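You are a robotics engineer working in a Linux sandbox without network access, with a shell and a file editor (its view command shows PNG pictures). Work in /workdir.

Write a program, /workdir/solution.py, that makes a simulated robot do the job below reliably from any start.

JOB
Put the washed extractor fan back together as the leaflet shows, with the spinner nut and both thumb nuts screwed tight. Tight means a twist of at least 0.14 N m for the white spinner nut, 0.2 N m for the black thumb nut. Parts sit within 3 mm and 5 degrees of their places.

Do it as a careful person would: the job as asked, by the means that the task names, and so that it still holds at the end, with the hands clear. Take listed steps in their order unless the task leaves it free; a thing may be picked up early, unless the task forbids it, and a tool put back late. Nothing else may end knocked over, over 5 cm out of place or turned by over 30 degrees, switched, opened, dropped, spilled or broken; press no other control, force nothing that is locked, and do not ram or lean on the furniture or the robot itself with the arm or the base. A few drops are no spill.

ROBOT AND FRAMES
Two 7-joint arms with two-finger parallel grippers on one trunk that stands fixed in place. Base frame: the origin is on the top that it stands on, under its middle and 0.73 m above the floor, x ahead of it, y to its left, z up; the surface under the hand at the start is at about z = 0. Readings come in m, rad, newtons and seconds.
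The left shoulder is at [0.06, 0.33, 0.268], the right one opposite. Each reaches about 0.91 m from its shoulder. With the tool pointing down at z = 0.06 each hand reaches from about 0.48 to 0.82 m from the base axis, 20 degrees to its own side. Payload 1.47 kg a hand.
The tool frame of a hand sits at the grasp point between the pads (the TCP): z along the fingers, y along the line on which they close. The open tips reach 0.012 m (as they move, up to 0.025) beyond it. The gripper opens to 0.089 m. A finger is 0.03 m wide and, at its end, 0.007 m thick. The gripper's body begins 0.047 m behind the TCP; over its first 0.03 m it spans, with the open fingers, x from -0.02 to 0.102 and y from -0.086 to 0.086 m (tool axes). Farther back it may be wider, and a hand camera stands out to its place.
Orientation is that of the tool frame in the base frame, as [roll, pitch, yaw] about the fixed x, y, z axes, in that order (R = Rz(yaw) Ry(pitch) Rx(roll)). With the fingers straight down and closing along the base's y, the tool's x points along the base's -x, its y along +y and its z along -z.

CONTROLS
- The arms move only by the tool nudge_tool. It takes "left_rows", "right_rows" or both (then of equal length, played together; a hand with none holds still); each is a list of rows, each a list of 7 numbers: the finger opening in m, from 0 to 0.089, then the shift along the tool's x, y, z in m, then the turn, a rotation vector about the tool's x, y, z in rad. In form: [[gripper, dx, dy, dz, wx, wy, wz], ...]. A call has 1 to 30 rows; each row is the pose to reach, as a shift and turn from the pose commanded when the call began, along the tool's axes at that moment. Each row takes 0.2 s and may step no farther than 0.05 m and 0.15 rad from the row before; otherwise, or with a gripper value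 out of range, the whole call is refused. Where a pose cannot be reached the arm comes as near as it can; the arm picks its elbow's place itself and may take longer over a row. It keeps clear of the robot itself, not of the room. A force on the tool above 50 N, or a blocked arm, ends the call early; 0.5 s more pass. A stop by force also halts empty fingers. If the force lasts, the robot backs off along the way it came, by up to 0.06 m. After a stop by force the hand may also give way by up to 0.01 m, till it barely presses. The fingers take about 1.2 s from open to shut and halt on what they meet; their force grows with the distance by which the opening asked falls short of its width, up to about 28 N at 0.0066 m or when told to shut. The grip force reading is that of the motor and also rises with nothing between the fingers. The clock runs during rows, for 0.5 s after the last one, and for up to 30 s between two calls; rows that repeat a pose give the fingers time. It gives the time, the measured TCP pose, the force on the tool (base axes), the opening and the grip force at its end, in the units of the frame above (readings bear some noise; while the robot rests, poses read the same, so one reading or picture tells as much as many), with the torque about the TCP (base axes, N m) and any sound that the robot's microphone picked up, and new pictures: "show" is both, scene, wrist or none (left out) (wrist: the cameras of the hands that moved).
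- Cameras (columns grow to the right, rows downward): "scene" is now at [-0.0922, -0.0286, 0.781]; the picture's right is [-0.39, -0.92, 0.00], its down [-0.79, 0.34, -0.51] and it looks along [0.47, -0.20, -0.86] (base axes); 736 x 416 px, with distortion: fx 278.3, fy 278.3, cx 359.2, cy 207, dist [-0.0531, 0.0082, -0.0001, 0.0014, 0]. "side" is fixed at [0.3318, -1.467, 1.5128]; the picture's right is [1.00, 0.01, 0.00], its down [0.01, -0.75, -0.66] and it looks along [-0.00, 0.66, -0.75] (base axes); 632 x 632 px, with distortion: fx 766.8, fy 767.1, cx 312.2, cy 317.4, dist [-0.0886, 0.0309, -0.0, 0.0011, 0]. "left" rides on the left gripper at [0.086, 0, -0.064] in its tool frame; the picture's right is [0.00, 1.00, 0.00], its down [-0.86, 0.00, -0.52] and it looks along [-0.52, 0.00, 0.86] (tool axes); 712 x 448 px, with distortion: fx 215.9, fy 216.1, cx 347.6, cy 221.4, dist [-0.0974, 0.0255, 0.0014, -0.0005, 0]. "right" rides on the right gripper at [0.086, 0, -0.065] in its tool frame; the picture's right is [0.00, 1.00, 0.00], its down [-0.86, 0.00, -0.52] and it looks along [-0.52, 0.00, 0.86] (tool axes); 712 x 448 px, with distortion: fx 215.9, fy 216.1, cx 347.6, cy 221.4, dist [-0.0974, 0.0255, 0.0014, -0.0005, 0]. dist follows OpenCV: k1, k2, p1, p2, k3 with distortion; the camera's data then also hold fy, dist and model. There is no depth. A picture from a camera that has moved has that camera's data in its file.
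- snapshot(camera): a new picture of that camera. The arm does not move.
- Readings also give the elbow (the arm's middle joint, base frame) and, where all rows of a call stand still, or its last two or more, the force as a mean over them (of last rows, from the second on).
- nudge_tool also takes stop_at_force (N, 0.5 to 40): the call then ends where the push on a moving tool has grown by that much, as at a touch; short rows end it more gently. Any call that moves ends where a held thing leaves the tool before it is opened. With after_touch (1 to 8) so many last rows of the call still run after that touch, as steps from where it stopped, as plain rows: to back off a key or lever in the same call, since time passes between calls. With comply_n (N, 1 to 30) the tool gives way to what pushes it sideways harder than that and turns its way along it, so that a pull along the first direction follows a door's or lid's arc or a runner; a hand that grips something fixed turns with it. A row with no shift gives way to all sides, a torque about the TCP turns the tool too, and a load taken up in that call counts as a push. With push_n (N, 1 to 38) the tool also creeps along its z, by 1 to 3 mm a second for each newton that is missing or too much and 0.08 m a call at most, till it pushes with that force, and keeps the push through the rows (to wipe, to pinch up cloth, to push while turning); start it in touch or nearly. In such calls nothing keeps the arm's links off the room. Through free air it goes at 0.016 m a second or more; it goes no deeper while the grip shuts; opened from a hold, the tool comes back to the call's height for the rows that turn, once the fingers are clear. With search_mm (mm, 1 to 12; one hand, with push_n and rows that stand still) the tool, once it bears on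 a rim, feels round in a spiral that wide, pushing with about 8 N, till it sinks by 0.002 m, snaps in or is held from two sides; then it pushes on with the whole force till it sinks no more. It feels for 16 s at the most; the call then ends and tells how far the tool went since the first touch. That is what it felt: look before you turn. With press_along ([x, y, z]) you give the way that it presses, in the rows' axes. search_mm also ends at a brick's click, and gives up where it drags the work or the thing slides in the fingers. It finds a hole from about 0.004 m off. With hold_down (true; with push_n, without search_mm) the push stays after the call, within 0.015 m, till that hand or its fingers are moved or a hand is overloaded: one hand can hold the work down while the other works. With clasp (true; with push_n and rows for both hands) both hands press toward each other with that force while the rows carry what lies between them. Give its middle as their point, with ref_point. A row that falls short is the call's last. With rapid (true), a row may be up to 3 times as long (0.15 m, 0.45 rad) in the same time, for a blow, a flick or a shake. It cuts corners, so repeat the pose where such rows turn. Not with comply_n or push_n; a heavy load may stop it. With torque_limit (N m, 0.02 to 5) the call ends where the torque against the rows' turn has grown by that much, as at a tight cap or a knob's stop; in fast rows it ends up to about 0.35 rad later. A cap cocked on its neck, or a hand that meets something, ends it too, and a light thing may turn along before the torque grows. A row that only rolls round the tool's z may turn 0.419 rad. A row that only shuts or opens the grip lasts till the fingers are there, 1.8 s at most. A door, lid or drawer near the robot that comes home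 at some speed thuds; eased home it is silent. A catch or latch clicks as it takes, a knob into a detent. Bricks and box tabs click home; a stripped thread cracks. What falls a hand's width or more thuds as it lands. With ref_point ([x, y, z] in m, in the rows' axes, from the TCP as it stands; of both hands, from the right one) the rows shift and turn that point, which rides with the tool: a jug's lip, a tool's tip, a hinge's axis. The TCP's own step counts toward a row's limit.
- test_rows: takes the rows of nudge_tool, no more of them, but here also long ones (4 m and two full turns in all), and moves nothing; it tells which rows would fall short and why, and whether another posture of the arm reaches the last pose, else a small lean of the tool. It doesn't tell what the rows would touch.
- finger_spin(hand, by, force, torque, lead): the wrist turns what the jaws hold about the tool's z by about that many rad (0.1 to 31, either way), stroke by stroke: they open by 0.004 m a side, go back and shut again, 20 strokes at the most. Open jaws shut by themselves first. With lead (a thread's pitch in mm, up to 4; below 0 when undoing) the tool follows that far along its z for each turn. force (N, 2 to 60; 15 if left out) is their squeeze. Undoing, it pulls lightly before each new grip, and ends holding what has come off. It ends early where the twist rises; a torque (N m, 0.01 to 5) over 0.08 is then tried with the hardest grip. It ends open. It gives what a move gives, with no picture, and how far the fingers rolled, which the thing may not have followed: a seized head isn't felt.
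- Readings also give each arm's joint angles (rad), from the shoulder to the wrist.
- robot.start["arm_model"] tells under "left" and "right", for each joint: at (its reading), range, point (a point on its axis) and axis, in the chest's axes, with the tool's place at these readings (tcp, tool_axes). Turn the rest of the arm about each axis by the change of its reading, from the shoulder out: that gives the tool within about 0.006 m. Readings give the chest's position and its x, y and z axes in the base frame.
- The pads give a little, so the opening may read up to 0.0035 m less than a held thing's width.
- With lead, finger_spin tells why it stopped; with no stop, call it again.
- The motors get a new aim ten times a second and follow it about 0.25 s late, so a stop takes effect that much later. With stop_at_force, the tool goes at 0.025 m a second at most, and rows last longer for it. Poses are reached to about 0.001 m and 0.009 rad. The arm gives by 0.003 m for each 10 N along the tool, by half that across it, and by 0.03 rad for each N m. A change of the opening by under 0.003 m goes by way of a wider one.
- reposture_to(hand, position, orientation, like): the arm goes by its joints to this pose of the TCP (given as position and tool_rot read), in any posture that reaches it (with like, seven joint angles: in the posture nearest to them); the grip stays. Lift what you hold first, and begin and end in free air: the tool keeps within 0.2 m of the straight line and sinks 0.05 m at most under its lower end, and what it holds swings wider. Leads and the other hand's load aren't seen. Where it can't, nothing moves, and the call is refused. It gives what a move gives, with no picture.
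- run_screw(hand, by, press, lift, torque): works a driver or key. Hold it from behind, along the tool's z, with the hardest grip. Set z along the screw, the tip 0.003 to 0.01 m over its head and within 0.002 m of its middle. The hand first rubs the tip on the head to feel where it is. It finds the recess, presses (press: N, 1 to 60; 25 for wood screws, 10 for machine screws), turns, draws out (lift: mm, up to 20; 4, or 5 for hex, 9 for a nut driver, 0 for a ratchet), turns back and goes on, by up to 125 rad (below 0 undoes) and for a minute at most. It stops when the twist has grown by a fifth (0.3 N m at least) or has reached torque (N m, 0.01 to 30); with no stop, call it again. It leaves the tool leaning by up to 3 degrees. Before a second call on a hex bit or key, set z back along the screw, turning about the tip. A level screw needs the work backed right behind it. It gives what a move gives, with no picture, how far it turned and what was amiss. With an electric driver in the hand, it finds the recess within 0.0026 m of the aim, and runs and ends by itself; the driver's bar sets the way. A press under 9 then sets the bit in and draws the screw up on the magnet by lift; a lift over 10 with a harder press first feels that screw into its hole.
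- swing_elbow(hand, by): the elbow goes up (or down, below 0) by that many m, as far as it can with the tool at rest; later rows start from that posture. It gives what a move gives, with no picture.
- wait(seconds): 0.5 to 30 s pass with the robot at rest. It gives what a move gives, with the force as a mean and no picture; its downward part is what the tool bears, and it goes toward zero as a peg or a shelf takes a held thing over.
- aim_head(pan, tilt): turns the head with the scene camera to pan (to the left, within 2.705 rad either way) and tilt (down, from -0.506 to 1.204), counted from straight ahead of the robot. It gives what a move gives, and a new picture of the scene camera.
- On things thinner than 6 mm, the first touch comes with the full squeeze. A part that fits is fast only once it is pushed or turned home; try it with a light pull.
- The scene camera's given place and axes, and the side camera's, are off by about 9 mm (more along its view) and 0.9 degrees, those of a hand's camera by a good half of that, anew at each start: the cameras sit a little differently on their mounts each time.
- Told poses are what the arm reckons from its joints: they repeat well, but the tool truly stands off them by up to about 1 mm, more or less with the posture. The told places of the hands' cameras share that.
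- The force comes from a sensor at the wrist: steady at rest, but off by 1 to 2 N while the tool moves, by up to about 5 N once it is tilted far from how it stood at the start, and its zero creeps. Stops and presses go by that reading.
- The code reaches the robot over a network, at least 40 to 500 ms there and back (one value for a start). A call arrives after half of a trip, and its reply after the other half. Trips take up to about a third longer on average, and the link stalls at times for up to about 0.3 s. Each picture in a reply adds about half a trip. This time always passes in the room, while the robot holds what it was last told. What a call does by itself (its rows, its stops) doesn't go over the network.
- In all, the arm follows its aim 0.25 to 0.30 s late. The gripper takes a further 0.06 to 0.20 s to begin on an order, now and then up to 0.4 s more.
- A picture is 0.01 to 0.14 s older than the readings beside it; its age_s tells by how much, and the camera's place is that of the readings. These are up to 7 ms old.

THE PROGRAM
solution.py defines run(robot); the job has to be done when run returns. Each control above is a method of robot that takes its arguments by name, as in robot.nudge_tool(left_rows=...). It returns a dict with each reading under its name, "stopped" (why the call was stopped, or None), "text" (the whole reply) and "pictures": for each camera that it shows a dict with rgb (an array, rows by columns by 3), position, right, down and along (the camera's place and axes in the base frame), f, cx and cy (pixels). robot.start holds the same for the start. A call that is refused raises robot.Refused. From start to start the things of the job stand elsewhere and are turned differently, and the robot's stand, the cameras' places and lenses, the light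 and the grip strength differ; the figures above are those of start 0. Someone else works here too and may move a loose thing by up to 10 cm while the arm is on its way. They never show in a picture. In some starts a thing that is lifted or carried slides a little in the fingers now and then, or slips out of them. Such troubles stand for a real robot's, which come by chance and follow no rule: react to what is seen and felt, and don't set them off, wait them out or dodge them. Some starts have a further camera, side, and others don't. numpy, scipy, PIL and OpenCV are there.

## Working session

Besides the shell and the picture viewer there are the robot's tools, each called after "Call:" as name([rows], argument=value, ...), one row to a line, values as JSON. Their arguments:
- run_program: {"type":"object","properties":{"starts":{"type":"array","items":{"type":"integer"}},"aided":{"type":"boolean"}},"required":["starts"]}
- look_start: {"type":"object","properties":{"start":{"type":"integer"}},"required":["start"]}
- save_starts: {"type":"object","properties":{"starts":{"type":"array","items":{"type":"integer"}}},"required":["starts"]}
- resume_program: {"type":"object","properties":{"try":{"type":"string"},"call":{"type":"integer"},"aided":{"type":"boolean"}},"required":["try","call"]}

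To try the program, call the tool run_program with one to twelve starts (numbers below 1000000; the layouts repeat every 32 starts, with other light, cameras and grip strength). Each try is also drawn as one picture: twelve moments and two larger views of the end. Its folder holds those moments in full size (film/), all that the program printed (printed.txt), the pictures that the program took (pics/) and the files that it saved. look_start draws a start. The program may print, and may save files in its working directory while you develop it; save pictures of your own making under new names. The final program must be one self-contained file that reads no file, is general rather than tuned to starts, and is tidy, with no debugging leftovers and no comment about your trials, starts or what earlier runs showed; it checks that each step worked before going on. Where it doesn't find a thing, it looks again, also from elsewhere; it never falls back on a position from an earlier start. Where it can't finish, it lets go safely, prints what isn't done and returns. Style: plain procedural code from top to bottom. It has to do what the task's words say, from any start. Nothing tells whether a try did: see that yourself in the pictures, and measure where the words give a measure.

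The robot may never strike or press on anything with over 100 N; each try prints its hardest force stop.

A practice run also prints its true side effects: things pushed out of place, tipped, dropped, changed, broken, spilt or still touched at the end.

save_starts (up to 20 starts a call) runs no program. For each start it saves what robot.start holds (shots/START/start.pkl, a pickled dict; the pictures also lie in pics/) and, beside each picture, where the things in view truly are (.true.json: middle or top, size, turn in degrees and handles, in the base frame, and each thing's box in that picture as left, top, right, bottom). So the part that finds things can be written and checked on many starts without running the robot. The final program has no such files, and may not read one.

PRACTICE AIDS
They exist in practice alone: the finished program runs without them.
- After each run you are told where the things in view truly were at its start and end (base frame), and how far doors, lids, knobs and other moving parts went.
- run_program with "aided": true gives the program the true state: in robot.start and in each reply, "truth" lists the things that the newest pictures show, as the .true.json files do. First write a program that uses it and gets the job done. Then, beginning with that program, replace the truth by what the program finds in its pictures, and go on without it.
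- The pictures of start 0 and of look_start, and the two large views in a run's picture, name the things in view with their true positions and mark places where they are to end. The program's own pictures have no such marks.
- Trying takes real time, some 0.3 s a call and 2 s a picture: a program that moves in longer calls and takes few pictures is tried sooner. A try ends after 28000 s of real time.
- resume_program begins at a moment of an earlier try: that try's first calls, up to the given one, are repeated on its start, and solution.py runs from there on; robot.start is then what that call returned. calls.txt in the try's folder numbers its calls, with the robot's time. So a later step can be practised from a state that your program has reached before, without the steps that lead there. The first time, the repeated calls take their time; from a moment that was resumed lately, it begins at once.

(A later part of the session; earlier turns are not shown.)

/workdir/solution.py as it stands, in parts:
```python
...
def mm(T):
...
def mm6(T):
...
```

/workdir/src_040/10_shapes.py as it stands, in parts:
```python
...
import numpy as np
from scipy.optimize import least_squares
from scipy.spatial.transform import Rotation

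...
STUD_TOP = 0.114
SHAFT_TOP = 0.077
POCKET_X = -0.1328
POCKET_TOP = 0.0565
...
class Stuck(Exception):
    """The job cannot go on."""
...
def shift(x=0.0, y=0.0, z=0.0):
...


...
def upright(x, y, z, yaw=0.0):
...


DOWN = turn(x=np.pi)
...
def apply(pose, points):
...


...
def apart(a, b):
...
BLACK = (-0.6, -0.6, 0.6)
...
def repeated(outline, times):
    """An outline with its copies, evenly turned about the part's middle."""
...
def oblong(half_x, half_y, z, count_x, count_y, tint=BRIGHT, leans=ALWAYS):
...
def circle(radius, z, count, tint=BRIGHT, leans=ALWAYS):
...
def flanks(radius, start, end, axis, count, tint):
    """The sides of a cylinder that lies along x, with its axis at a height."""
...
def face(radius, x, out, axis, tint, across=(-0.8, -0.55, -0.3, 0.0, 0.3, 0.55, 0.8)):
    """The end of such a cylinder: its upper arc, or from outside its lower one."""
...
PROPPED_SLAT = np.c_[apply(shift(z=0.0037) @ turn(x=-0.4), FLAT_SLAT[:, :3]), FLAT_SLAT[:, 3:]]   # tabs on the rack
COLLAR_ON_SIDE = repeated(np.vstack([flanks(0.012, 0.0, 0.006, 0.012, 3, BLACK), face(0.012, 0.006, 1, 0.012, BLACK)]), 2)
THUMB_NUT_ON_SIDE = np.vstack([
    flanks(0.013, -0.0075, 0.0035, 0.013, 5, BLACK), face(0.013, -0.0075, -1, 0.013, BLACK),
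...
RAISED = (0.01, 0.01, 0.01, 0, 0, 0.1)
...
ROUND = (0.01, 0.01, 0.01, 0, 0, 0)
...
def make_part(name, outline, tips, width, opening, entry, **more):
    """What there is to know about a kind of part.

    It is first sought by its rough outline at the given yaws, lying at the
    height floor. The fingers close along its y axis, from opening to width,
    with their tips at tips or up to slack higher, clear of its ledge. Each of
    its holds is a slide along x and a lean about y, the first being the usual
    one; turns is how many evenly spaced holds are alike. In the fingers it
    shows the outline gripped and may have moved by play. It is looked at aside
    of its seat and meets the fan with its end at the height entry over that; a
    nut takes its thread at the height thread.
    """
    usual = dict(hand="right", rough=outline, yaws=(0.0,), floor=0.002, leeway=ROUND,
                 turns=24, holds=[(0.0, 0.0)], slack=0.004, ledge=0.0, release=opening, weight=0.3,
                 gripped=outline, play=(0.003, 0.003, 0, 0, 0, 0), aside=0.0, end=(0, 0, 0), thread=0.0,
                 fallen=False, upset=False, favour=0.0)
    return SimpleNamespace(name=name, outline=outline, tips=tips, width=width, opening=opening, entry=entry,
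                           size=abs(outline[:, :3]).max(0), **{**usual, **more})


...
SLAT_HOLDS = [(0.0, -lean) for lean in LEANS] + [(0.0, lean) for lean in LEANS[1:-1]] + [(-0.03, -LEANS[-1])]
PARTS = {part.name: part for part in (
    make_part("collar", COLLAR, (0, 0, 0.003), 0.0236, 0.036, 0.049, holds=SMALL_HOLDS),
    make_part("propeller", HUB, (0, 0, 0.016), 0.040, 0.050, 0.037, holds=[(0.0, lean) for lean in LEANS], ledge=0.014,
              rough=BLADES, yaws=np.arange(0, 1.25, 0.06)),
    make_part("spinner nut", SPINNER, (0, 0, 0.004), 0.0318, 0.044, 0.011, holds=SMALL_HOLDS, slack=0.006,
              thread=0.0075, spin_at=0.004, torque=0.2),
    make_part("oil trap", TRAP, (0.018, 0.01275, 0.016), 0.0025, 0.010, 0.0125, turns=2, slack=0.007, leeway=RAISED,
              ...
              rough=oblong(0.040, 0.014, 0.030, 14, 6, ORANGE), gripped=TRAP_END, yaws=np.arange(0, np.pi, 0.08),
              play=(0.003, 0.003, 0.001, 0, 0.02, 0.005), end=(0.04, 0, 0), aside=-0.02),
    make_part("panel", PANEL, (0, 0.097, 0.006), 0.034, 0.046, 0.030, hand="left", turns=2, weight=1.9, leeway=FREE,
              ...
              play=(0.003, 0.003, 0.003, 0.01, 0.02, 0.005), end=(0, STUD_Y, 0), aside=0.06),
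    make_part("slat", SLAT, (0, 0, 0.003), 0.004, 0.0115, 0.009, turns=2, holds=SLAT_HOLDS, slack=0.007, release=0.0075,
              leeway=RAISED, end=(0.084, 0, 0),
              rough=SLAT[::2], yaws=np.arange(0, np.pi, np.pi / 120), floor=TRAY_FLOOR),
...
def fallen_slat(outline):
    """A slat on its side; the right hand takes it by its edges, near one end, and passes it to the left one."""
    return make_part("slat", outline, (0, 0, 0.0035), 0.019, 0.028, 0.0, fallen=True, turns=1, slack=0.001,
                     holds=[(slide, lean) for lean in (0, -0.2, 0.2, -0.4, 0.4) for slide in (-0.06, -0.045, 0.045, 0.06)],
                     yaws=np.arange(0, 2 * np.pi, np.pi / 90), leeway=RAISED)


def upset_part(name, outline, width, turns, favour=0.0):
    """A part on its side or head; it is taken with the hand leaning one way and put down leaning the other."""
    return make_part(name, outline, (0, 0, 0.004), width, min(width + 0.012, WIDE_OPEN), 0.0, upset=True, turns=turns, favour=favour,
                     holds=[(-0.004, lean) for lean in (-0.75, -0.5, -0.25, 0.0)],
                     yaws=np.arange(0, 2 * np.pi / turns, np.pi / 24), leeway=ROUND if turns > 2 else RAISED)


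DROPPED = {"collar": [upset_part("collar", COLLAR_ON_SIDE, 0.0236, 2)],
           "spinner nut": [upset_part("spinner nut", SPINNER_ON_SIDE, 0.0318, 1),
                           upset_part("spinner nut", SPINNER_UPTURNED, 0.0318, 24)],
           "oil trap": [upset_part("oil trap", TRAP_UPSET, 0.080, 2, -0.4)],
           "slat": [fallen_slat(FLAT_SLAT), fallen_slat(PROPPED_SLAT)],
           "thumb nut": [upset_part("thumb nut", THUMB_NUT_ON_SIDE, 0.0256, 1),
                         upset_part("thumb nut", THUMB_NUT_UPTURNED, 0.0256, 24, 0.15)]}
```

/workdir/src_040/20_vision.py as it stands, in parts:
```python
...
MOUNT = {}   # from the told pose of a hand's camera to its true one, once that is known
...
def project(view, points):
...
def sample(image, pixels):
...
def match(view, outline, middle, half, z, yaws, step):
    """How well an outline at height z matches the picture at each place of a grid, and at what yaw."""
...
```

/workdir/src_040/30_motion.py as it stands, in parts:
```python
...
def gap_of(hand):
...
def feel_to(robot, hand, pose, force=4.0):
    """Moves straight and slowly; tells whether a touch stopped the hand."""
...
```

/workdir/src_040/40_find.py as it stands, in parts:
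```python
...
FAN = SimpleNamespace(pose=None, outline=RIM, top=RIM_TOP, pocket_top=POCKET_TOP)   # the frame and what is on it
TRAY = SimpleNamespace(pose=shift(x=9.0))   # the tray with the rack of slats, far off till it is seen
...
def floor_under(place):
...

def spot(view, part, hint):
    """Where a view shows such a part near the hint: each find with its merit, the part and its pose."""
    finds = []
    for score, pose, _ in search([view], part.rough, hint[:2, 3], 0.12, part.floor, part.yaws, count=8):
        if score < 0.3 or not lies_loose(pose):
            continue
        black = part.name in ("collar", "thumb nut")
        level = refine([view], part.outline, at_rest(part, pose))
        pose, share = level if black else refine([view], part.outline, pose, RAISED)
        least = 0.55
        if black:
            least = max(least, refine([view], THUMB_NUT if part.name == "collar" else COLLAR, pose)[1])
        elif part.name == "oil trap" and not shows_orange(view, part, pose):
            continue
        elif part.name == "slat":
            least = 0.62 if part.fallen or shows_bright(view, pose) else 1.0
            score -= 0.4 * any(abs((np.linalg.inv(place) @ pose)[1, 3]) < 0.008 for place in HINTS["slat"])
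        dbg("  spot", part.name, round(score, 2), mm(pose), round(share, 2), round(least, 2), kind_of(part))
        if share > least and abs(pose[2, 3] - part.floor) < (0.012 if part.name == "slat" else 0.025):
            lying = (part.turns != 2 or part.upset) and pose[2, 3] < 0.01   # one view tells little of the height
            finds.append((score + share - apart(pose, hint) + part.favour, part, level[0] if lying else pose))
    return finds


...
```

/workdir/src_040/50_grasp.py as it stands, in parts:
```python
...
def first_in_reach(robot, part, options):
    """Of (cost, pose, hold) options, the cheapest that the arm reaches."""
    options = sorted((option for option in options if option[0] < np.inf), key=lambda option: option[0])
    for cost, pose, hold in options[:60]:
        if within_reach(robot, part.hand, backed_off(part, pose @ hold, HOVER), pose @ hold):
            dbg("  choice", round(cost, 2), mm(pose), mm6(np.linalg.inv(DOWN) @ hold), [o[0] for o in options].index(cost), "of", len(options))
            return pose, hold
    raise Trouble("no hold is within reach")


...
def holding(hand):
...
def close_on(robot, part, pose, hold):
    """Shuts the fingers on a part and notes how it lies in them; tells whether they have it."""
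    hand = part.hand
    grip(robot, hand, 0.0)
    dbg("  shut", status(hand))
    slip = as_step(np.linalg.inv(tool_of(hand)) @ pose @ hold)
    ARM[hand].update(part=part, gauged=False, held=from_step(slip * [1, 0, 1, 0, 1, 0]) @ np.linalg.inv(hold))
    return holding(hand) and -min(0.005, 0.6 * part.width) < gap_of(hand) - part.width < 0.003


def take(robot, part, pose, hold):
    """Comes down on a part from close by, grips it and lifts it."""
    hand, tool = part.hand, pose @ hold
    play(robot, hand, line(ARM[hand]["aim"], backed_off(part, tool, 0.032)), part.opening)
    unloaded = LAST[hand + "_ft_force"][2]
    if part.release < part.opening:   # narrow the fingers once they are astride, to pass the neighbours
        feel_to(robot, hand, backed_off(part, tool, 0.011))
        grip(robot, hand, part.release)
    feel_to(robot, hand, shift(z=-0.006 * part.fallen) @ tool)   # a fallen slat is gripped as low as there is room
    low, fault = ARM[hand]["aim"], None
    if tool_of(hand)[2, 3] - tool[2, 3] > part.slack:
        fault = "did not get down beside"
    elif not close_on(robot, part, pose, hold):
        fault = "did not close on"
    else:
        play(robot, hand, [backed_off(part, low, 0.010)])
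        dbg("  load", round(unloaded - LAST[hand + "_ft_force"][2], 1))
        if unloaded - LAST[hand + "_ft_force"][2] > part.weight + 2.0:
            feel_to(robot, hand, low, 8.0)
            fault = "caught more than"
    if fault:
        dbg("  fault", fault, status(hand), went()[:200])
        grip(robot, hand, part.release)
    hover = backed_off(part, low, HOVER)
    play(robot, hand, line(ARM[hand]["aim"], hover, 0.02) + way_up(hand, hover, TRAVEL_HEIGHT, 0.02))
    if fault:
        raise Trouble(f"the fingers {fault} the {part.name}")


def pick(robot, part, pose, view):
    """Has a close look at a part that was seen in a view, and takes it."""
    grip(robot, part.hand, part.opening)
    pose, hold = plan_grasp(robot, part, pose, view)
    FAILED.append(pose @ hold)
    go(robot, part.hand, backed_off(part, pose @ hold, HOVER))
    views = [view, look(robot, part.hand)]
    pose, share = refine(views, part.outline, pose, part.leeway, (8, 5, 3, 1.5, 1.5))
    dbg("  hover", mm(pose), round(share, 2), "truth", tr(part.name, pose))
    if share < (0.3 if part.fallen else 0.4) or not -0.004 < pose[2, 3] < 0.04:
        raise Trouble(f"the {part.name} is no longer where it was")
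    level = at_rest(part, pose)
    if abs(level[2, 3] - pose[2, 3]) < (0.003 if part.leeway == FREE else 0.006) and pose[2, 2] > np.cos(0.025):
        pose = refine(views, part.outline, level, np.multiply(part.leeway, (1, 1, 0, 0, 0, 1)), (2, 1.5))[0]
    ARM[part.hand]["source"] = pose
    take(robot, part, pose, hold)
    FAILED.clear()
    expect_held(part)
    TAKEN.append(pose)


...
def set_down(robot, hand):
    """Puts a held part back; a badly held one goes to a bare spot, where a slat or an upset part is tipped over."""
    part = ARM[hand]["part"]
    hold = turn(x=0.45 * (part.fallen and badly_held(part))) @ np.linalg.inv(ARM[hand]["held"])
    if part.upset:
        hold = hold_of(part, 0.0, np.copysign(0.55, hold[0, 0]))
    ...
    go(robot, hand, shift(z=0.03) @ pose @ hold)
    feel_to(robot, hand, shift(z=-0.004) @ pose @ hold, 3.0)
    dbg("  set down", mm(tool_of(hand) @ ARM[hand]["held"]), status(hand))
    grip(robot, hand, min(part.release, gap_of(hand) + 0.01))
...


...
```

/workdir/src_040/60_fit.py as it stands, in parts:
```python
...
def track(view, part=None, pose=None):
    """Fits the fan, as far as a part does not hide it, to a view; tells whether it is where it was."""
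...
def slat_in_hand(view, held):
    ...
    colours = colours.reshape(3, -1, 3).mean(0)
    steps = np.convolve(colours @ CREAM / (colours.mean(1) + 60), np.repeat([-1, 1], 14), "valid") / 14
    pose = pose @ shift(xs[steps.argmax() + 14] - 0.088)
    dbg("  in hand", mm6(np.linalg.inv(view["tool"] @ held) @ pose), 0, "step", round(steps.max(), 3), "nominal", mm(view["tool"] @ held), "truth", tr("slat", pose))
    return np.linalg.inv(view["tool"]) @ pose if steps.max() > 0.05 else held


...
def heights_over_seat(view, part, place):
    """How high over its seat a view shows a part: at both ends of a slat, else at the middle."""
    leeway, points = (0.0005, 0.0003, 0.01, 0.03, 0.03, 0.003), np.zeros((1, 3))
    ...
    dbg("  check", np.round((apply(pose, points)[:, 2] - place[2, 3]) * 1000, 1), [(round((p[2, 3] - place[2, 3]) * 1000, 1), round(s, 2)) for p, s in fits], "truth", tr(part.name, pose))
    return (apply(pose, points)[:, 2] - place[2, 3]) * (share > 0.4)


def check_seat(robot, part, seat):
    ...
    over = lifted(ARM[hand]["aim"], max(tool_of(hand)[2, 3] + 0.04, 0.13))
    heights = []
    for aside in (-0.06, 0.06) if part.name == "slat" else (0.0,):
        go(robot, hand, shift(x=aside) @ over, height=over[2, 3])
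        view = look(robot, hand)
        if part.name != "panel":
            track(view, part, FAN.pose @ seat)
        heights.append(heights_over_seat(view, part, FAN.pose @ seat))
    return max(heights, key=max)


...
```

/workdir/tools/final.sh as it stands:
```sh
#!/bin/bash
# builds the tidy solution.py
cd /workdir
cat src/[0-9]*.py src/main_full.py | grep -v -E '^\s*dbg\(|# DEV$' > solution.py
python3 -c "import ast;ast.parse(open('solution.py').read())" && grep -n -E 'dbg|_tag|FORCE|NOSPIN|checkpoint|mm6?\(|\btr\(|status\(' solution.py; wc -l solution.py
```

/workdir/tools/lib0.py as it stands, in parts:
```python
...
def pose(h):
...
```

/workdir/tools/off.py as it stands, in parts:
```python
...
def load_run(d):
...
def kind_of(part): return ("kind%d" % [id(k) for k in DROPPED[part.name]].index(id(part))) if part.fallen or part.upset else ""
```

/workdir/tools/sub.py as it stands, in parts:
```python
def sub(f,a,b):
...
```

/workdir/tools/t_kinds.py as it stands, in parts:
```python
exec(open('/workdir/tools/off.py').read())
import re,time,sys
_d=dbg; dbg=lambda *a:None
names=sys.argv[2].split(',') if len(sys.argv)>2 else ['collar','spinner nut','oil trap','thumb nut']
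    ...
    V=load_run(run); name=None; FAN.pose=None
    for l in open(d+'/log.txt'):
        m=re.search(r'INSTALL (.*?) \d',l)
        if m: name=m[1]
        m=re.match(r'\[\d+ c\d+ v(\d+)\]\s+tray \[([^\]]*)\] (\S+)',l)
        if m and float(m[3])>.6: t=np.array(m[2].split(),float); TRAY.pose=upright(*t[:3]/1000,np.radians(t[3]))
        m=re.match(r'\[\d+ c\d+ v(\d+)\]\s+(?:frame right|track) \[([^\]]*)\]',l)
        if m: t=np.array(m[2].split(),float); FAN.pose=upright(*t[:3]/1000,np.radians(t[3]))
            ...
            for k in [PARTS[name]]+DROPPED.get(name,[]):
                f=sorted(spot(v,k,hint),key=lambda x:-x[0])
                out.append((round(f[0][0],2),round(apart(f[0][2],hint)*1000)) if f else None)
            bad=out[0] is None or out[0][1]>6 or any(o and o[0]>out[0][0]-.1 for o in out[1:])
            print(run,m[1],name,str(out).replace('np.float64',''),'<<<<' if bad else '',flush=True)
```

```bash
cd /workdir; cat > /tmp/e10.py <<'EOF'
exec(open('/workdir/tools/sub.py').read())
sub('10_shapes.py',"from scipy.optimize import least_squares\n","from scipy.ndimage import maximum_filter1d\nfrom scipy.optimize import least_squares\n")
sub('60_fit.py',"""np.repeat([-1, 1], 14), "valid") / 14
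""","""np.repeat([-1, 1], 14), "valid") / 14
    steps[maximum_filter1d(steps, 29) > 0.25] = 0   # so great a step is the edge of something blue behind it
""")
sub('10_shapes.py',"holds=SLAT_HOLDS, slack=0.007, release=0.0075,\n              leeway=RAISED, end=(0.084, 0, 0),","holds=SLAT_HOLDS, slack=0.0095,\n              release=0.0075, leeway=RAISED, end=(0.084, 0, 0),")
sub('10_shapes.py',"(0, 0, 0.0035), 0.019, 0.028, 0.0, fallen=True","(0, 0, 0.0035), 0.019, 0.026, 0.0, fallen=True")
sub('50_grasp.py',"""    return holding(hand) and -min(0.005, 0.6 * part.width) < gap_of(hand) - part.width < 0.003
""","""    least = 0.003 if part.fallen else max(part.width - 0.005, 0.4 * part.width)   # a fallen slat may snap round
    return holding(hand) and least < gap_of(hand) < part.width + 0.003
""")
sub('50_grasp.py',"""    feel_to(robot, hand, shift(z=-0.006 * part.fallen) @ tool)   # a fallen slat is gripped as low as there is room
""","""    dip = min(pose[2, 3] - floor_under(pose[:2, 3]) + 0.003, 0.006) * part.fallen   # grips it as low as there is room
    feel_to(robot, hand, shift(z=-dip) @ tool)
""")
sub('50_grasp.py',"if share < (0.3 if part.fallen else 0.4) or not -0.004 < pose[2, 3] < 0.04:","if share < (0.2 if part.upset else 0.3 if part.fallen else 0.4) or not -0.006 < pose[2, 3] < 0.04:")
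sub('50_grasp.py',"feel_to(robot, hand, shift(z=-0.004) @ pose @ hold, 3.0)","feel_to(robot, hand, shift(z=0.0 if part.upset else -0.004) @ pose @ hold, 3.0)")
sub('40_find.py',"score -= 0.4 * any(abs(","score -= 0.3 * sum(abs(")
sub('40_find.py','''def spot(view''','''def shows_hollow(view, part, pose):
    """Whether the top of an oil trap or a spinner nut is darker within than around, as when it is open."""
    if part.name == "oil trap":
        rings = [oblong(*part.size[:2] - inset, 0.03, 8, 8) for inset in (0.005, 0.0012)]
    else:
        rings = [circle(radius, 0.02, 12) for radius in (0.0015, 0.009)]
    within, around = (np.median(sample(view["image"], project(view, apply(pose, ring[:, :3]))[None]).mean(2))
                      for ring in rings)
    dbg("    hollow", part.name, kind_of(part), round(within / around, 2))
    return within < 0.85 * around


def spot(view''')
sub('40_find.py','''        dbg("  spot", part.name''','''        if part.hollow is not None and shows_hollow(view, part, level[0]) != part.hollow:
            score -= 0.6
        dbg("  spot", part.name''')
sub('10_shapes.py',"fallen=False, upset=False, favour=0.0)","fallen=False, upset=False, hollow=None, favour=0.0)")
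sub('10_shapes.py',"def upset_part(name, outline, width, turns, favour=0.0):","def upset_part(name, outline, width, turns, **more):")
sub('10_shapes.py',"0.0, upset=True, turns=turns, favour=favour,\n                     holds=[(-0.004, lean) for lean in (-0.75, -0.5, -0.25, 0.0)],\n                     yaws=np.arange(0, 2 * np.pi / turns, np.pi / 24), leeway=ROUND if turns > 2 else RAISED)",
 "0.0, upset=True, turns=turns,\n                     holds=[(-0.004, lean) for lean in (-0.75, -0.5, -0.25, 0.0)],\n                     yaws=np.arange(0, 2 * np.pi / turns, np.pi / 24), leeway=ROUND if turns > 2 else RAISED, **more)")
sub('10_shapes.py',"THUMB_NUT_UPTURNED, 0.0256, 24, 0.15)","THUMB_NUT_UPTURNED, 0.0256, 24, favour=0.15)")
sub('10_shapes.py',"TRAP_UPSET, 0.080, 2, -0.4)","TRAP_UPSET, 0.080, 2, hollow=False)")
sub('10_shapes.py',"SPINNER_ON_SIDE, 0.0318, 1)","SPINNER_ON_SIDE, 0.0318, 1, hollow=False)")
sub('10_shapes.py',"SPINNER_UPTURNED, 0.0318, 24)","SPINNER_UPTURNED, 0.0318, 24, hollow=True)")
sub('10_shapes.py',"thread=0.0075, spin_at=0.004, torque=0.2)","hollow=False, thread=0.0075, spin_at=0.004, torque=0.2)")
sub('10_shapes.py',"end=(0.04, 0, 0), aside=-0.02)","end=(0.04, 0, 0), aside=-0.02, hollow=True)")
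sub('60_fit.py','''    """How high over its seat a view shows a part: at both ends of a slat, else at the middle."""''','''    """How high over its seat a view shows a part (a slat at both ends), and how clearly."""''')
sub('60_fit.py',"place[2, 3]) * (share > 0.4)\n","place[2, 3]) * (share > 0.4), share\n")
sub('60_fit.py','''    heights = []
''','''    looks = []
''')
sub('60_fit.py','''        if part.name != "panel":
            track(view, part, FAN.pose @ seat)
        heights.append(heights_over_seat(view, part, FAN.pose @ seat))
    return max(heights, key=max)''','''        there = part.name == "panel" or track(view, part, FAN.pose @ seat)
        looks.append(heights_over_seat(view, part, FAN.pose @ seat))
    heights, shares = zip(*looks)
    if part.name == "slat" and there and max(shares) < 0.3:
        raise Stuck("a slat has left its slots")
    return max(heights, key=max)''')
EOF
python3 /tmp/e10.py; cat > tools/t_kinds2.py <<'EOF'
exec(open('/workdir/tools/off.py').read())
import re,time,sys
H=[]
def dbg(*a):
    if 'hollow' in a[0]: H.append((a[2],float(a[3])))
for d in sorted(glob.glob('/workdir/runs/040_*')):
    run=os.path.basename(d); txt=open(d+'/log.txt').read()
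    if 'FOUND' not in txt: continue
    V=load_run(run)
    for l in txt.split('\n'):
        m=re.match(r'\[\d+ c\d+ v(\d+)\]\s+tray \[([^\]]*)\] (\S+)',l)
        if m and float(m[3])>.6: t=np.array(m[2].split(),float); TRAY.pose=upright(*t[:3]/1000,np.radians(t[3]))
        m=re.match(r'\[\d+ c\d+ v(\d+)\]\s+(?:frame right|track) \[([^\]]*)\]',l)
        if m: t=np.array(m[2].split(),float); FAN.pose=upright(*t[:3]/1000,np.radians(t[3]))
        m=re.match(r'\[\d+ c\d+ v(\d+)\] FOUND (spinner nut|oil trap).*truth \[\(\[([^\]]*)\], \[([^\]]*)\], \S+, (\d+)',l)
        if m:
            name=m[2]; v=V[int(m[1])]; MOUNT['right']=v['mount']; hint=upright(*np.array(m[3].split(','),float)/1000,0); out=[]
            for k in [PARTS[name]]+DROPPED.get(name,[]):
                H.clear(); f=sorted(spot(v,k,hint),key=lambda x:-x[0])
                out.append((round(f[0][0],2),round(apart(f[0][2],hint)*1000),H[0][1]) if f else None)
            print(run,m[1],name,'z',m[4],'tilt',m[5],str(out).replace('np.float64',''),flush=True)
EOF
sed -i 's/^_d=dbg; dbg=lambda \*a:None/H=[]\ndef dbg(*a):\n    if "hollow" in a[0]: H.append(float(a[3]))/; s/f=sorted(spot(v,k,hint)/H.clear(); f=sorted(spot(v,k,hint)/; s/hint)\*1000)) if f/hint)*1000),H[:1]) if f/' tools/t_kinds.py
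(python3 tools/t_kinds.py '03[89]_*' 'spinner nut,oil trap' > /tmp/k1.txt 2>&1 &) ; python3 tools/t_kinds2.py | sort -k3,3 -s; sleep 45; sort -k3,3 -s /tmp/k1.txt
```

```text
040_start203 38 oil trap z 0, 30 tilt 0 [((1.73), 1, 0.38999998569488525), ((0.93), 2, 0.41999998688697815)]
040_start203 40 oil trap z 0, 28 tilt 90 [((0.84), 2, 0.949999988079071), ((1.84), 1, 0.949999988079071)]
040_start203 42 oil trap z 0, 30 tilt 180 [((0.98), 1, 0.9700000286102295), ((1.51), 2, 1.0)]
040_start207 35 oil trap z 0, 30 tilt 0 [((1.64), 1, 0.4000000059604645), ((1.12), 2, 0.41999998688697815)]
040_start207 37 oil trap z 0, 28 tilt 90 [((0.73), 5, 0.9700000286102295), ((1.72), 2, 0.9800000190734863)]
040_start207 39 oil trap z 0, 28 tilt 90 [None, ((1.71), 1, 0.9800000190734863)]
040_start214 24 oil trap z 0, 30 tilt 0 [((1.73), 1, 0.33000001311302185), ((0.83), 0, 0.4300000071525574)]
040_start214 25 oil trap z 0, 30 tilt 0 [((1.73), 1, 0.33000001311302185), ((0.83), 0, 0.41999998688697815)]
040_start214 26 oil trap z 0, 30 tilt 0 [((1.75), 1, 0.33000001311302185), ((0.83), 0, 0.4000000059604645)]
040_start216 49 oil trap z 4, 34 tilt 0 [((1.43), 1, 0.41999998688697815), ((1.03), 1, 0.4699999988079071)]
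040_start216 51 oil trap z 0, 28 tilt 90 [((0.8), 3, 0.9900000095367432), ((1.78), 1, 0.9700000286102295)]
040_start216 53 oil trap z 0, 30 tilt 180 [((0.93), 1, 0.9700000286102295), ((1.54), 1, 1.0099999904632568)]
040_start220 36 oil trap z 4, 34 tilt 0 [((1.34), 1, 0.4699999988079071), ((0.94), 1, 0.5)]
040_start220 52 oil trap z 0, 52 tilt 62 [None, None]
040_start220 54 oil trap z 0, 51 tilt 61 [None, ((1.39), 3, 0.9800000190734863)]
040_start203 19 spinner nut z 0, 20 tilt 0 [((1.81), 1, 1.0399999618530273), None, ((0.54), 2, 1.0399999618530273)]
040_start203 21 spinner nut z 9, 52 tilt 85 [None, ((1.44), 2, 1.0399999618530273), None]
040_start203 23 spinner nut z 15, 35 tilt 180 [((1.13), 1, 0.2800000011920929), ((1.24), 7, 1.0099999904632568), ((1.78), 0, 0.27000001072883606)]
040_start203 25 spinner nut z -6, 37 tilt 85 [((1.47), 1, 1.0700000524520874), ((1.66), 9, 1.0800000429153442), None]
040_start203 27 spinner nut z -6, 37 tilt 85 [None, ((1.46), 5, 1.0800000429153442), None]
040_start203 29 spinner nut z -6, 37 tilt 85 [None, ((1.59), 5, 1.1200000047683716), None]
040_start207 25 spinner nut z 4, 24 tilt 0 [((1.84), 1, 1.0199999809265137), ((1.59), 5, 1.0399999618530273), ((0.59), 1, 1.0399999618530273)]
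040_start207 27 spinner nut z 18, 63 tilt 81 [None, ((1.04), 75, 1.1200000047683716), None]
040_start207 29 spinner nut z 18, 63 tilt 81 [None, None, None]
040_start207 31 spinner nut z 18, 63 tilt 81 [None, ((0.34), 146, 1.0199999809265137), None]
040_start214 16 spinner nut z 4, 24 tilt 0 [((1.86), 2, 1.0800000429153442), ((1.37), 4, 1.059999942779541), ((0.52), 3, 1.090000033378601)]
040_start214 18 spinner nut z -6, 37 tilt 85 [None, ((1.46), 1, 1.0800000429153442), None]
040_start214 20 spinner nut z 0, 20 tilt 180 [((1.26), 2, 0.4300000071525574), ((1.59), 8, 1.0), ((1.85), 2, 0.4699999988079071)]
040_start216 22 spinner nut z 4, 24 tilt 0 [((1.87), 0, 1.0499999523162842), ((1.41), 5, 1.0499999523162842), ((0.61), 1, 1.0499999523162842)]
040_start216 38 spinner nut z 9, 52 tilt 85 [None, ((1.57), 2, 1.059999942779541), None]
040_start216 40 spinner nut z 0, 20 tilt 180 [((1.26), 1, 0.33000001311302185), ((0.9), 136, 0.9900000095367432), ((1.8), 1, 0.3100000023841858)]
040_start220 22 spinner nut z 4, 24 tilt 0 [((1.84), 1, 1.059999942779541), ((1.02), 107, 1.0299999713897705), ((0.57), 2, 1.0499999523162842)]
040_start220 24 spinner nut z 9, 52 tilt 86 [None, ((1.54), 3, 1.0), None]
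040_start220 26 spinner nut z 15, 35 tilt 180 [((1.06), 1, 0.33000001311302185), None, ((1.72), 1, 0.3199999928474426)]
040_start220 28 spinner nut z 0, 20 tilt 180 [((1.26), 3, 0.3199999928474426), ((1.43), 8, 1.0099999904632568), ((1.83), 1, 0.23000000417232513)]
040_start220 30 spinner nut z 0, 20 tilt 180 [((1.23), 1, 0.46000000834465027), ((1.36), 4, 0.9100000262260437), ((1.83), 2, 0.3400000035762787)]
038_start113 30 oil trap [((1.72), 0, [0.4099999964237213]), ((1.06), 1, [0.44999998807907104])] 
038_start115 29 oil trap [((1.42), 0, [0.3499999940395355]), ((0.77), 0, [0.4699999988079071])] 
038_start129 57 oil trap [((1.5), 1, [0.4300000071525574]), ((0.83), 0, [0.46000000834465027])] 
038_start134 26 oil trap [((1.72), 0, [0.4300000071525574]), ((1.13), 0, [0.4399999976158142])] 
038_start135 43 oil trap [((1.71), 0, [0.3700000047683716]), ((0.98), 0, [0.38999998569488525])] 
038_start151 40 oil trap [((1.5), 0, [0.2800000011920929]), ((0.98), 3, [0.8199999928474426])] 
038_start154 32 oil trap [((1.7), 0, [0.3400000035762787]), ((0.95), 0, [0.3499999940395355])] 
038_start61 30 oil trap [((1.65), 0, [0.3400000035762787]), ((0.86), 1, [0.36000001430511475])] 
039_start115 28 oil trap [((1.3), 0, [0.33000001311302185]), ((0.93), 0, [0.3799999952316284])] 
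039_start129 28 oil trap [((1.51), 0, [0.4099999964237213]), ((0.79), 0, [0.44999998807907104])] 
039_start151 28 oil trap [((1.44), 0, [0.27000001072883606]), ((0.91), 3, [0.8100000023841858])] 
039_start162 26 oil trap [((1.59), 1, [0.4099999964237213]), ((0.74), 1, [0.4099999964237213])] 
039_start169 26 oil trap [((1.48), 0, [0.4300000071525574]), ((0.99), 0, [0.44999998807907104])] 
039_start170 27 oil trap [((1.35), 0, [0.5]), ((0.96), 1, [0.47999998927116394])] 
039_start173 26 oil trap [((1.54), 0, [0.38999998569488525]), ((0.64), 1, [0.44999998807907104])] 
039_start181 27 oil trap [((1.43), 0, [0.4300000071525574]), ((1.06), 0, [0.5])] 
039_start185 28 oil trap [((1.46), 0, [0.38999998569488525]), ((0.76), 1, [0.4399999976158142])] 
039_start187 26 oil trap [((1.51), 0, [0.4000000059604645]), ((1.01), 0, [0.4099999964237213])] 
038_start113 26 spinner nut [((1.74), 0, [1.0]), ((1.04), 6, [1.0299999713897705]), ((0.57), 3, [1.0099999904632568])] 
038_start115 24 spinner nut [((1.68), 0, [1.0]), ((1.02), 6, [1.0]), ((0.58), 1, [1.0])] 
038_start116 22 spinner nut [((1.84), 0, [1.0499999523162842]), ((1.34), 6, [1.149999976158142]), ((0.58), 1, [1.0499999523162842])] 
038_start116 24 spinner nut [((1.73), 1, [1.0700000524520874]), ((1.55), 6, [1.1299999952316284]), ((0.52), 2, [1.0399999618530273])] 
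038_start129 53 spinner nut [((1.84), 0, [1.0700000524520874]), ((1.02), 105, [1.0499999523162842]), ((0.53), 1, [1.0800000429153442])] 
038_start134 22 spinner nut [((1.8), 0, [1.0299999713897705]), None, ((0.58), 2, [1.0199999809265137])] 
038_start135 22 spinner nut [((1.81), 1, [1.1100000143051147]), ((1.32), 7, [1.0800000429153442]), ((0.51), 2, [1.090000033378601])] 
038_start151 26 spinner nut [((1.83), 0, [1.0199999809265137]), ((1.32), 6, [1.0499999523162842]), ((0.58), 2, [1.0099999904632568])] 
038_start154 26 spinner nut [((1.86), 1, [1.0499999523162842]), ((1.42), 5, [1.149999976158142]), ((0.47), 4, [1.149999976158142])] 
038_start154 28 spinner nut [((1.81), 0, [1.0199999809265137]), None, ((0.56), 1, [1.0099999904632568])] 
038_start159 22 spinner nut [((1.81), 0, [1.059999942779541]), None, ((0.56), 1, [1.0399999618530273])] 
038_start61 24 spinner nut [((1.77), 0, [1.0800000429153442]), ((1.45), 6, [1.1100000143051147]), ((0.48), 3, [1.1100000143051147])] 
038_start61 26 spinner nut [((1.85), 0, [1.0299999713897705]), None, ((0.6), 2, [1.0499999523162842])] 
038_start76 24 spinner nut [((1.87), 0, [1.0399999618530273]), None, ((0.62), 1, [1.0299999713897705])] 
038_start78 22 spinner nut [((1.79), 0, [1.0199999809265137]), None, ((0.55), 4, [1.090000033378601])] 
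038_start78 24 spinner nut [((1.85), 0, [1.0499999523162842]), ((1.36), 5, [1.0299999713897705]), ((0.55), 1, [1.0499999523162842])] 
039_start115 24 spinner nut [((1.82), 0, [1.0]), ((1.11), 123, [1.0]), ((0.61), 1, [1.0])] 
039_start129 24 spinner nut [((1.81), 0, [1.0700000524520874]), ((1.56), 5, [1.0499999523162842]), ((0.5), 2, [1.0700000524520874])] 
039_start151 24 spinner nut [((1.85), 0, [1.0199999809265137]), ((1.39), 7, [1.059999942779541]), ((0.58), 2, [1.0399999618530273])] 
039_start162 22 spinner nut [((1.86), 0, [1.0700000524520874]), None, ((0.56), 2, [1.059999942779541])] 
039_start169 22 spinner nut [((1.85), 0, [1.0499999523162842]), ((1.01), 6, [1.0199999809265137]), ((0.59), 1, [1.0399999618530273])] 
039_start170 23 spinner nut [((1.81), 0, [1.0299999713897705]), None, ((0.59), 1, [1.0299999713897705])] 
039_start173 22 spinner nut [((1.85), 0, [1.0199999809265137]), ((1.38), 6, [1.0199999809265137]), ((0.63), 1, [1.0199999809265137])] 
039_start181 23 spinner nut [((1.84), 0, [1.0800000429153442]), None, ((0.56), 2, [1.0700000524520874])] 
039_start185 22 spinner nut [((1.87), 1, [1.0299999713897705]), ((1.49), 5, [1.0099999904632568]), ((0.59), 2, [1.0299999713897705])] 
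039_start187 22 spinner nut [((1.81), 0, [1.059999942779541]), None, ((0.59), 2, [1.0499999523162842])] 
```

```bash
cd /workdir; tools/final.sh; awk 'length>120{print FILENAME":"NR": "length": "$0}' solution.py | cut -c1-90; python3 -m pyflakes solution.py 2>&1 | head; python3 - <<'EOF'
import re,ast
s=open('/workdir/solution.py').read()
t=ast.parse(s)
names=[n.name for n in t.body if isinstance(n,(ast.FunctionDef,ast.ClassDef))]+[x.id for n in t.body if isinstance(n,ast.Assign) for tg in n.targets for x in ast.walk(tg) if isinstance(x,ast.Name)]
print([n for n in names if len(re.findall(r'\b'+n+r'\b',s))<2])
import builtins
defined=set(names)|set(dir(builtins))|{a.asname or a.name for n in t.body if isinstance(n,(ast.Import,ast.ImportFrom)) for a in n.names}
for f in t.body:
    if isinstance(f,ast.FunctionDef):
        loc={x.id for x in ast.walk(f) if isinstance(x,ast.Name) and isinstance(x.ctx,ast.Store)}|{x.arg for x in ast.walk(f) if isinstance(x,ast.arg)}|{x.name for x in ast.walk(f) if isinstance(x,(ast.FunctionDef,ast.ExceptHandler))}
        used={x.id for x in ast.walk(f) if isinstance(x,ast.Name) and isinstance(x.ctx,ast.Load)}
        if used-loc-defined: print(f.name,'undefined',used-loc-defined)
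        un=loc-used-{'_',f.name,None}
        if un: print(f.name,'unused',un)
EOF
ls runs/040_start200 runs/040_start200/film | head -40; head -5 runs/040_start200/calls.txt
```

```text
1497 solution.py
solution.py:230: 122: COLLAR_ON_SIDE = repeated(np.vstack([flanks(0.012, 0.0, 0.006, 0.012
solution.py:302: 123:                      holds=[(slide, lean) for lean in (0, -0.2, 0.2,
python3.13: No module named pyflakes
['SHAFT_TOP']
first_in_reach unused {'cost'}
runs/040_start200:
calls.txt
calls_full.txt
film
film.png
log.txt
pics
printed.txt
solution.py
views.pkl

runs/040_start200/film:
00_0s.png
01_28s.png
02_54s.png
03_78s.png
04_111s.png
05_146s.png
06_202s.png
07_263s.png
08_328s.png
09_413s.png
10_526s.png
11_621s.png
1 4.8 s nudge_tool
2 8.6 s nudge_tool
3 12.8 s nudge_tool
4 13.0 s snapshot
5 15.8 s nudge_tool
```

```bash
cd /workdir; cat > /tmp/e11.py <<'EOF'
exec(open('/workdir/tools/sub.py').read())
sub('10_shapes.py',"SHAFT_TOP = 0.077\n","")
sub('10_shapes.py',"COLLAR_ON_SIDE = repeated(np.vstack([flanks(0.012, 0.0, 0.006, 0.012, 3, BLACK), face(0.012, 0.006, 1, 0.012, BLACK)]), 2)",
"COLLAR_ON_SIDE = repeated(np.vstack([flanks(0.012, 0.0, 0.006, 0.012, 3, BLACK),\n                                     face(0.012, 0.006, 1, 0.012, BLACK)]), 2)")
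sub('10_shapes.py',"holds=[(slide, lean) for lean in (0, -0.2, 0.2, -0.4, 0.4) for slide in (-0.06, -0.045, 0.045, 0.06)],",
"holds=[(slide, lean) for lean in (0, -0.2, 0.2, -0.4, 0.4)\n                            for slide in (-0.06, -0.045, 0.045, 0.06)],")
sub('10_shapes.py',"""    nut takes its thread at the height thread.
""","""    nut takes its thread at the height thread. A part that may lie upset is told
    from its other ways to lie by whether its top is hollow, or has some favour.
""")
sub('50_grasp.py',"""    for cost, pose, hold in options[:60]:
""","""    for _, pose, hold in options[:60]:
""")
sub('50_grasp.py','dbg("  choice", round(cost, 2), mm(pose), mm6(np.linalg.inv(DOWN) @ hold), [o[0] for o in options].index(cost), "of", len(options))','dbg("  choice", round(_, 2), mm(pose), mm6(np.linalg.inv(DOWN) @ hold), [o[0] for o in options].index(_), "of", len(options))')
EOF
python3 /tmp/e11.py; tools/final.sh; awk 'length>120' solution.py; rm -rf src_041; cp -r src src_041; cp solution.py src_041/solution_tidy.py; tail -45 solution.py
```

```text
1499 solution.py
            print(f"{trouble}; trying again")
            troubles += 1
            failures += 1
            if troubles == 10:
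                break
    raise Stuck(f"the {name} is not in place")


# ------------------------------------------------------------------- the job

STEPS = (   # the parts in the order of the leaflet, each with its seat in the frame's axes
    [("collar", upright(0, 0, MOTOR_TOP)),
     ("propeller", upright(0, 0, COLLAR_TOP)),
     ("spinner nut", upright(0, 0, HUB_TOP, NUT_HEADING)),
     ("oil trap", upright(POCKET_X, 0, POCKET_FLOOR, np.pi / 2)),
     ("panel", upright(0, 0, RIM_TOP))]
    + [("slat", upright(slot * SLOT_PITCH, 0, RIM_TOP + PLATE_TOP, -np.pi / 2)) for slot in range(3, -4, -1)]
    + [("clamp bar", upright(0, y, RIM_TOP + RAIL_TOP)) for y in (-STUD_Y, STUD_Y)]
    + [("thumb nut", upright(0, y, RIM_TOP + RAIL_TOP + BAR_TOP, NUT_HEADING)) for y in (-STUD_Y, STUD_Y)])


def stand_down(robot, hand):
    """Puts back what a hand still holds and takes the hand out of the way."""
    try:
        if holding(hand):
            set_down(robot, hand)
        park(robot, hand)
    except (Trouble, robot.Refused) as trouble:
        print(f"The {hand} hand is not clear: {trouble}")


def run(robot):
    LAST.update(robot.start)
    for hand in HANDS:
        ARM[hand].update(aim=tool_of(hand), gap=WIDE_OPEN)
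    for done, (name, seat) in enumerate(STEPS):
        try:
            install(robot, name, seat)
        except (Stuck, robot.Refused) as reason:
            print(f"Stopped: {reason}. Not fitted: {', '.join(name for name, _ in STEPS[done:])}.")
            break
    else:
        print("The fan is put together and its three nuts are tight.")
    for hand in sorted(HANDS, key=holding, reverse=True):
        stand_down(robot, hand)
```

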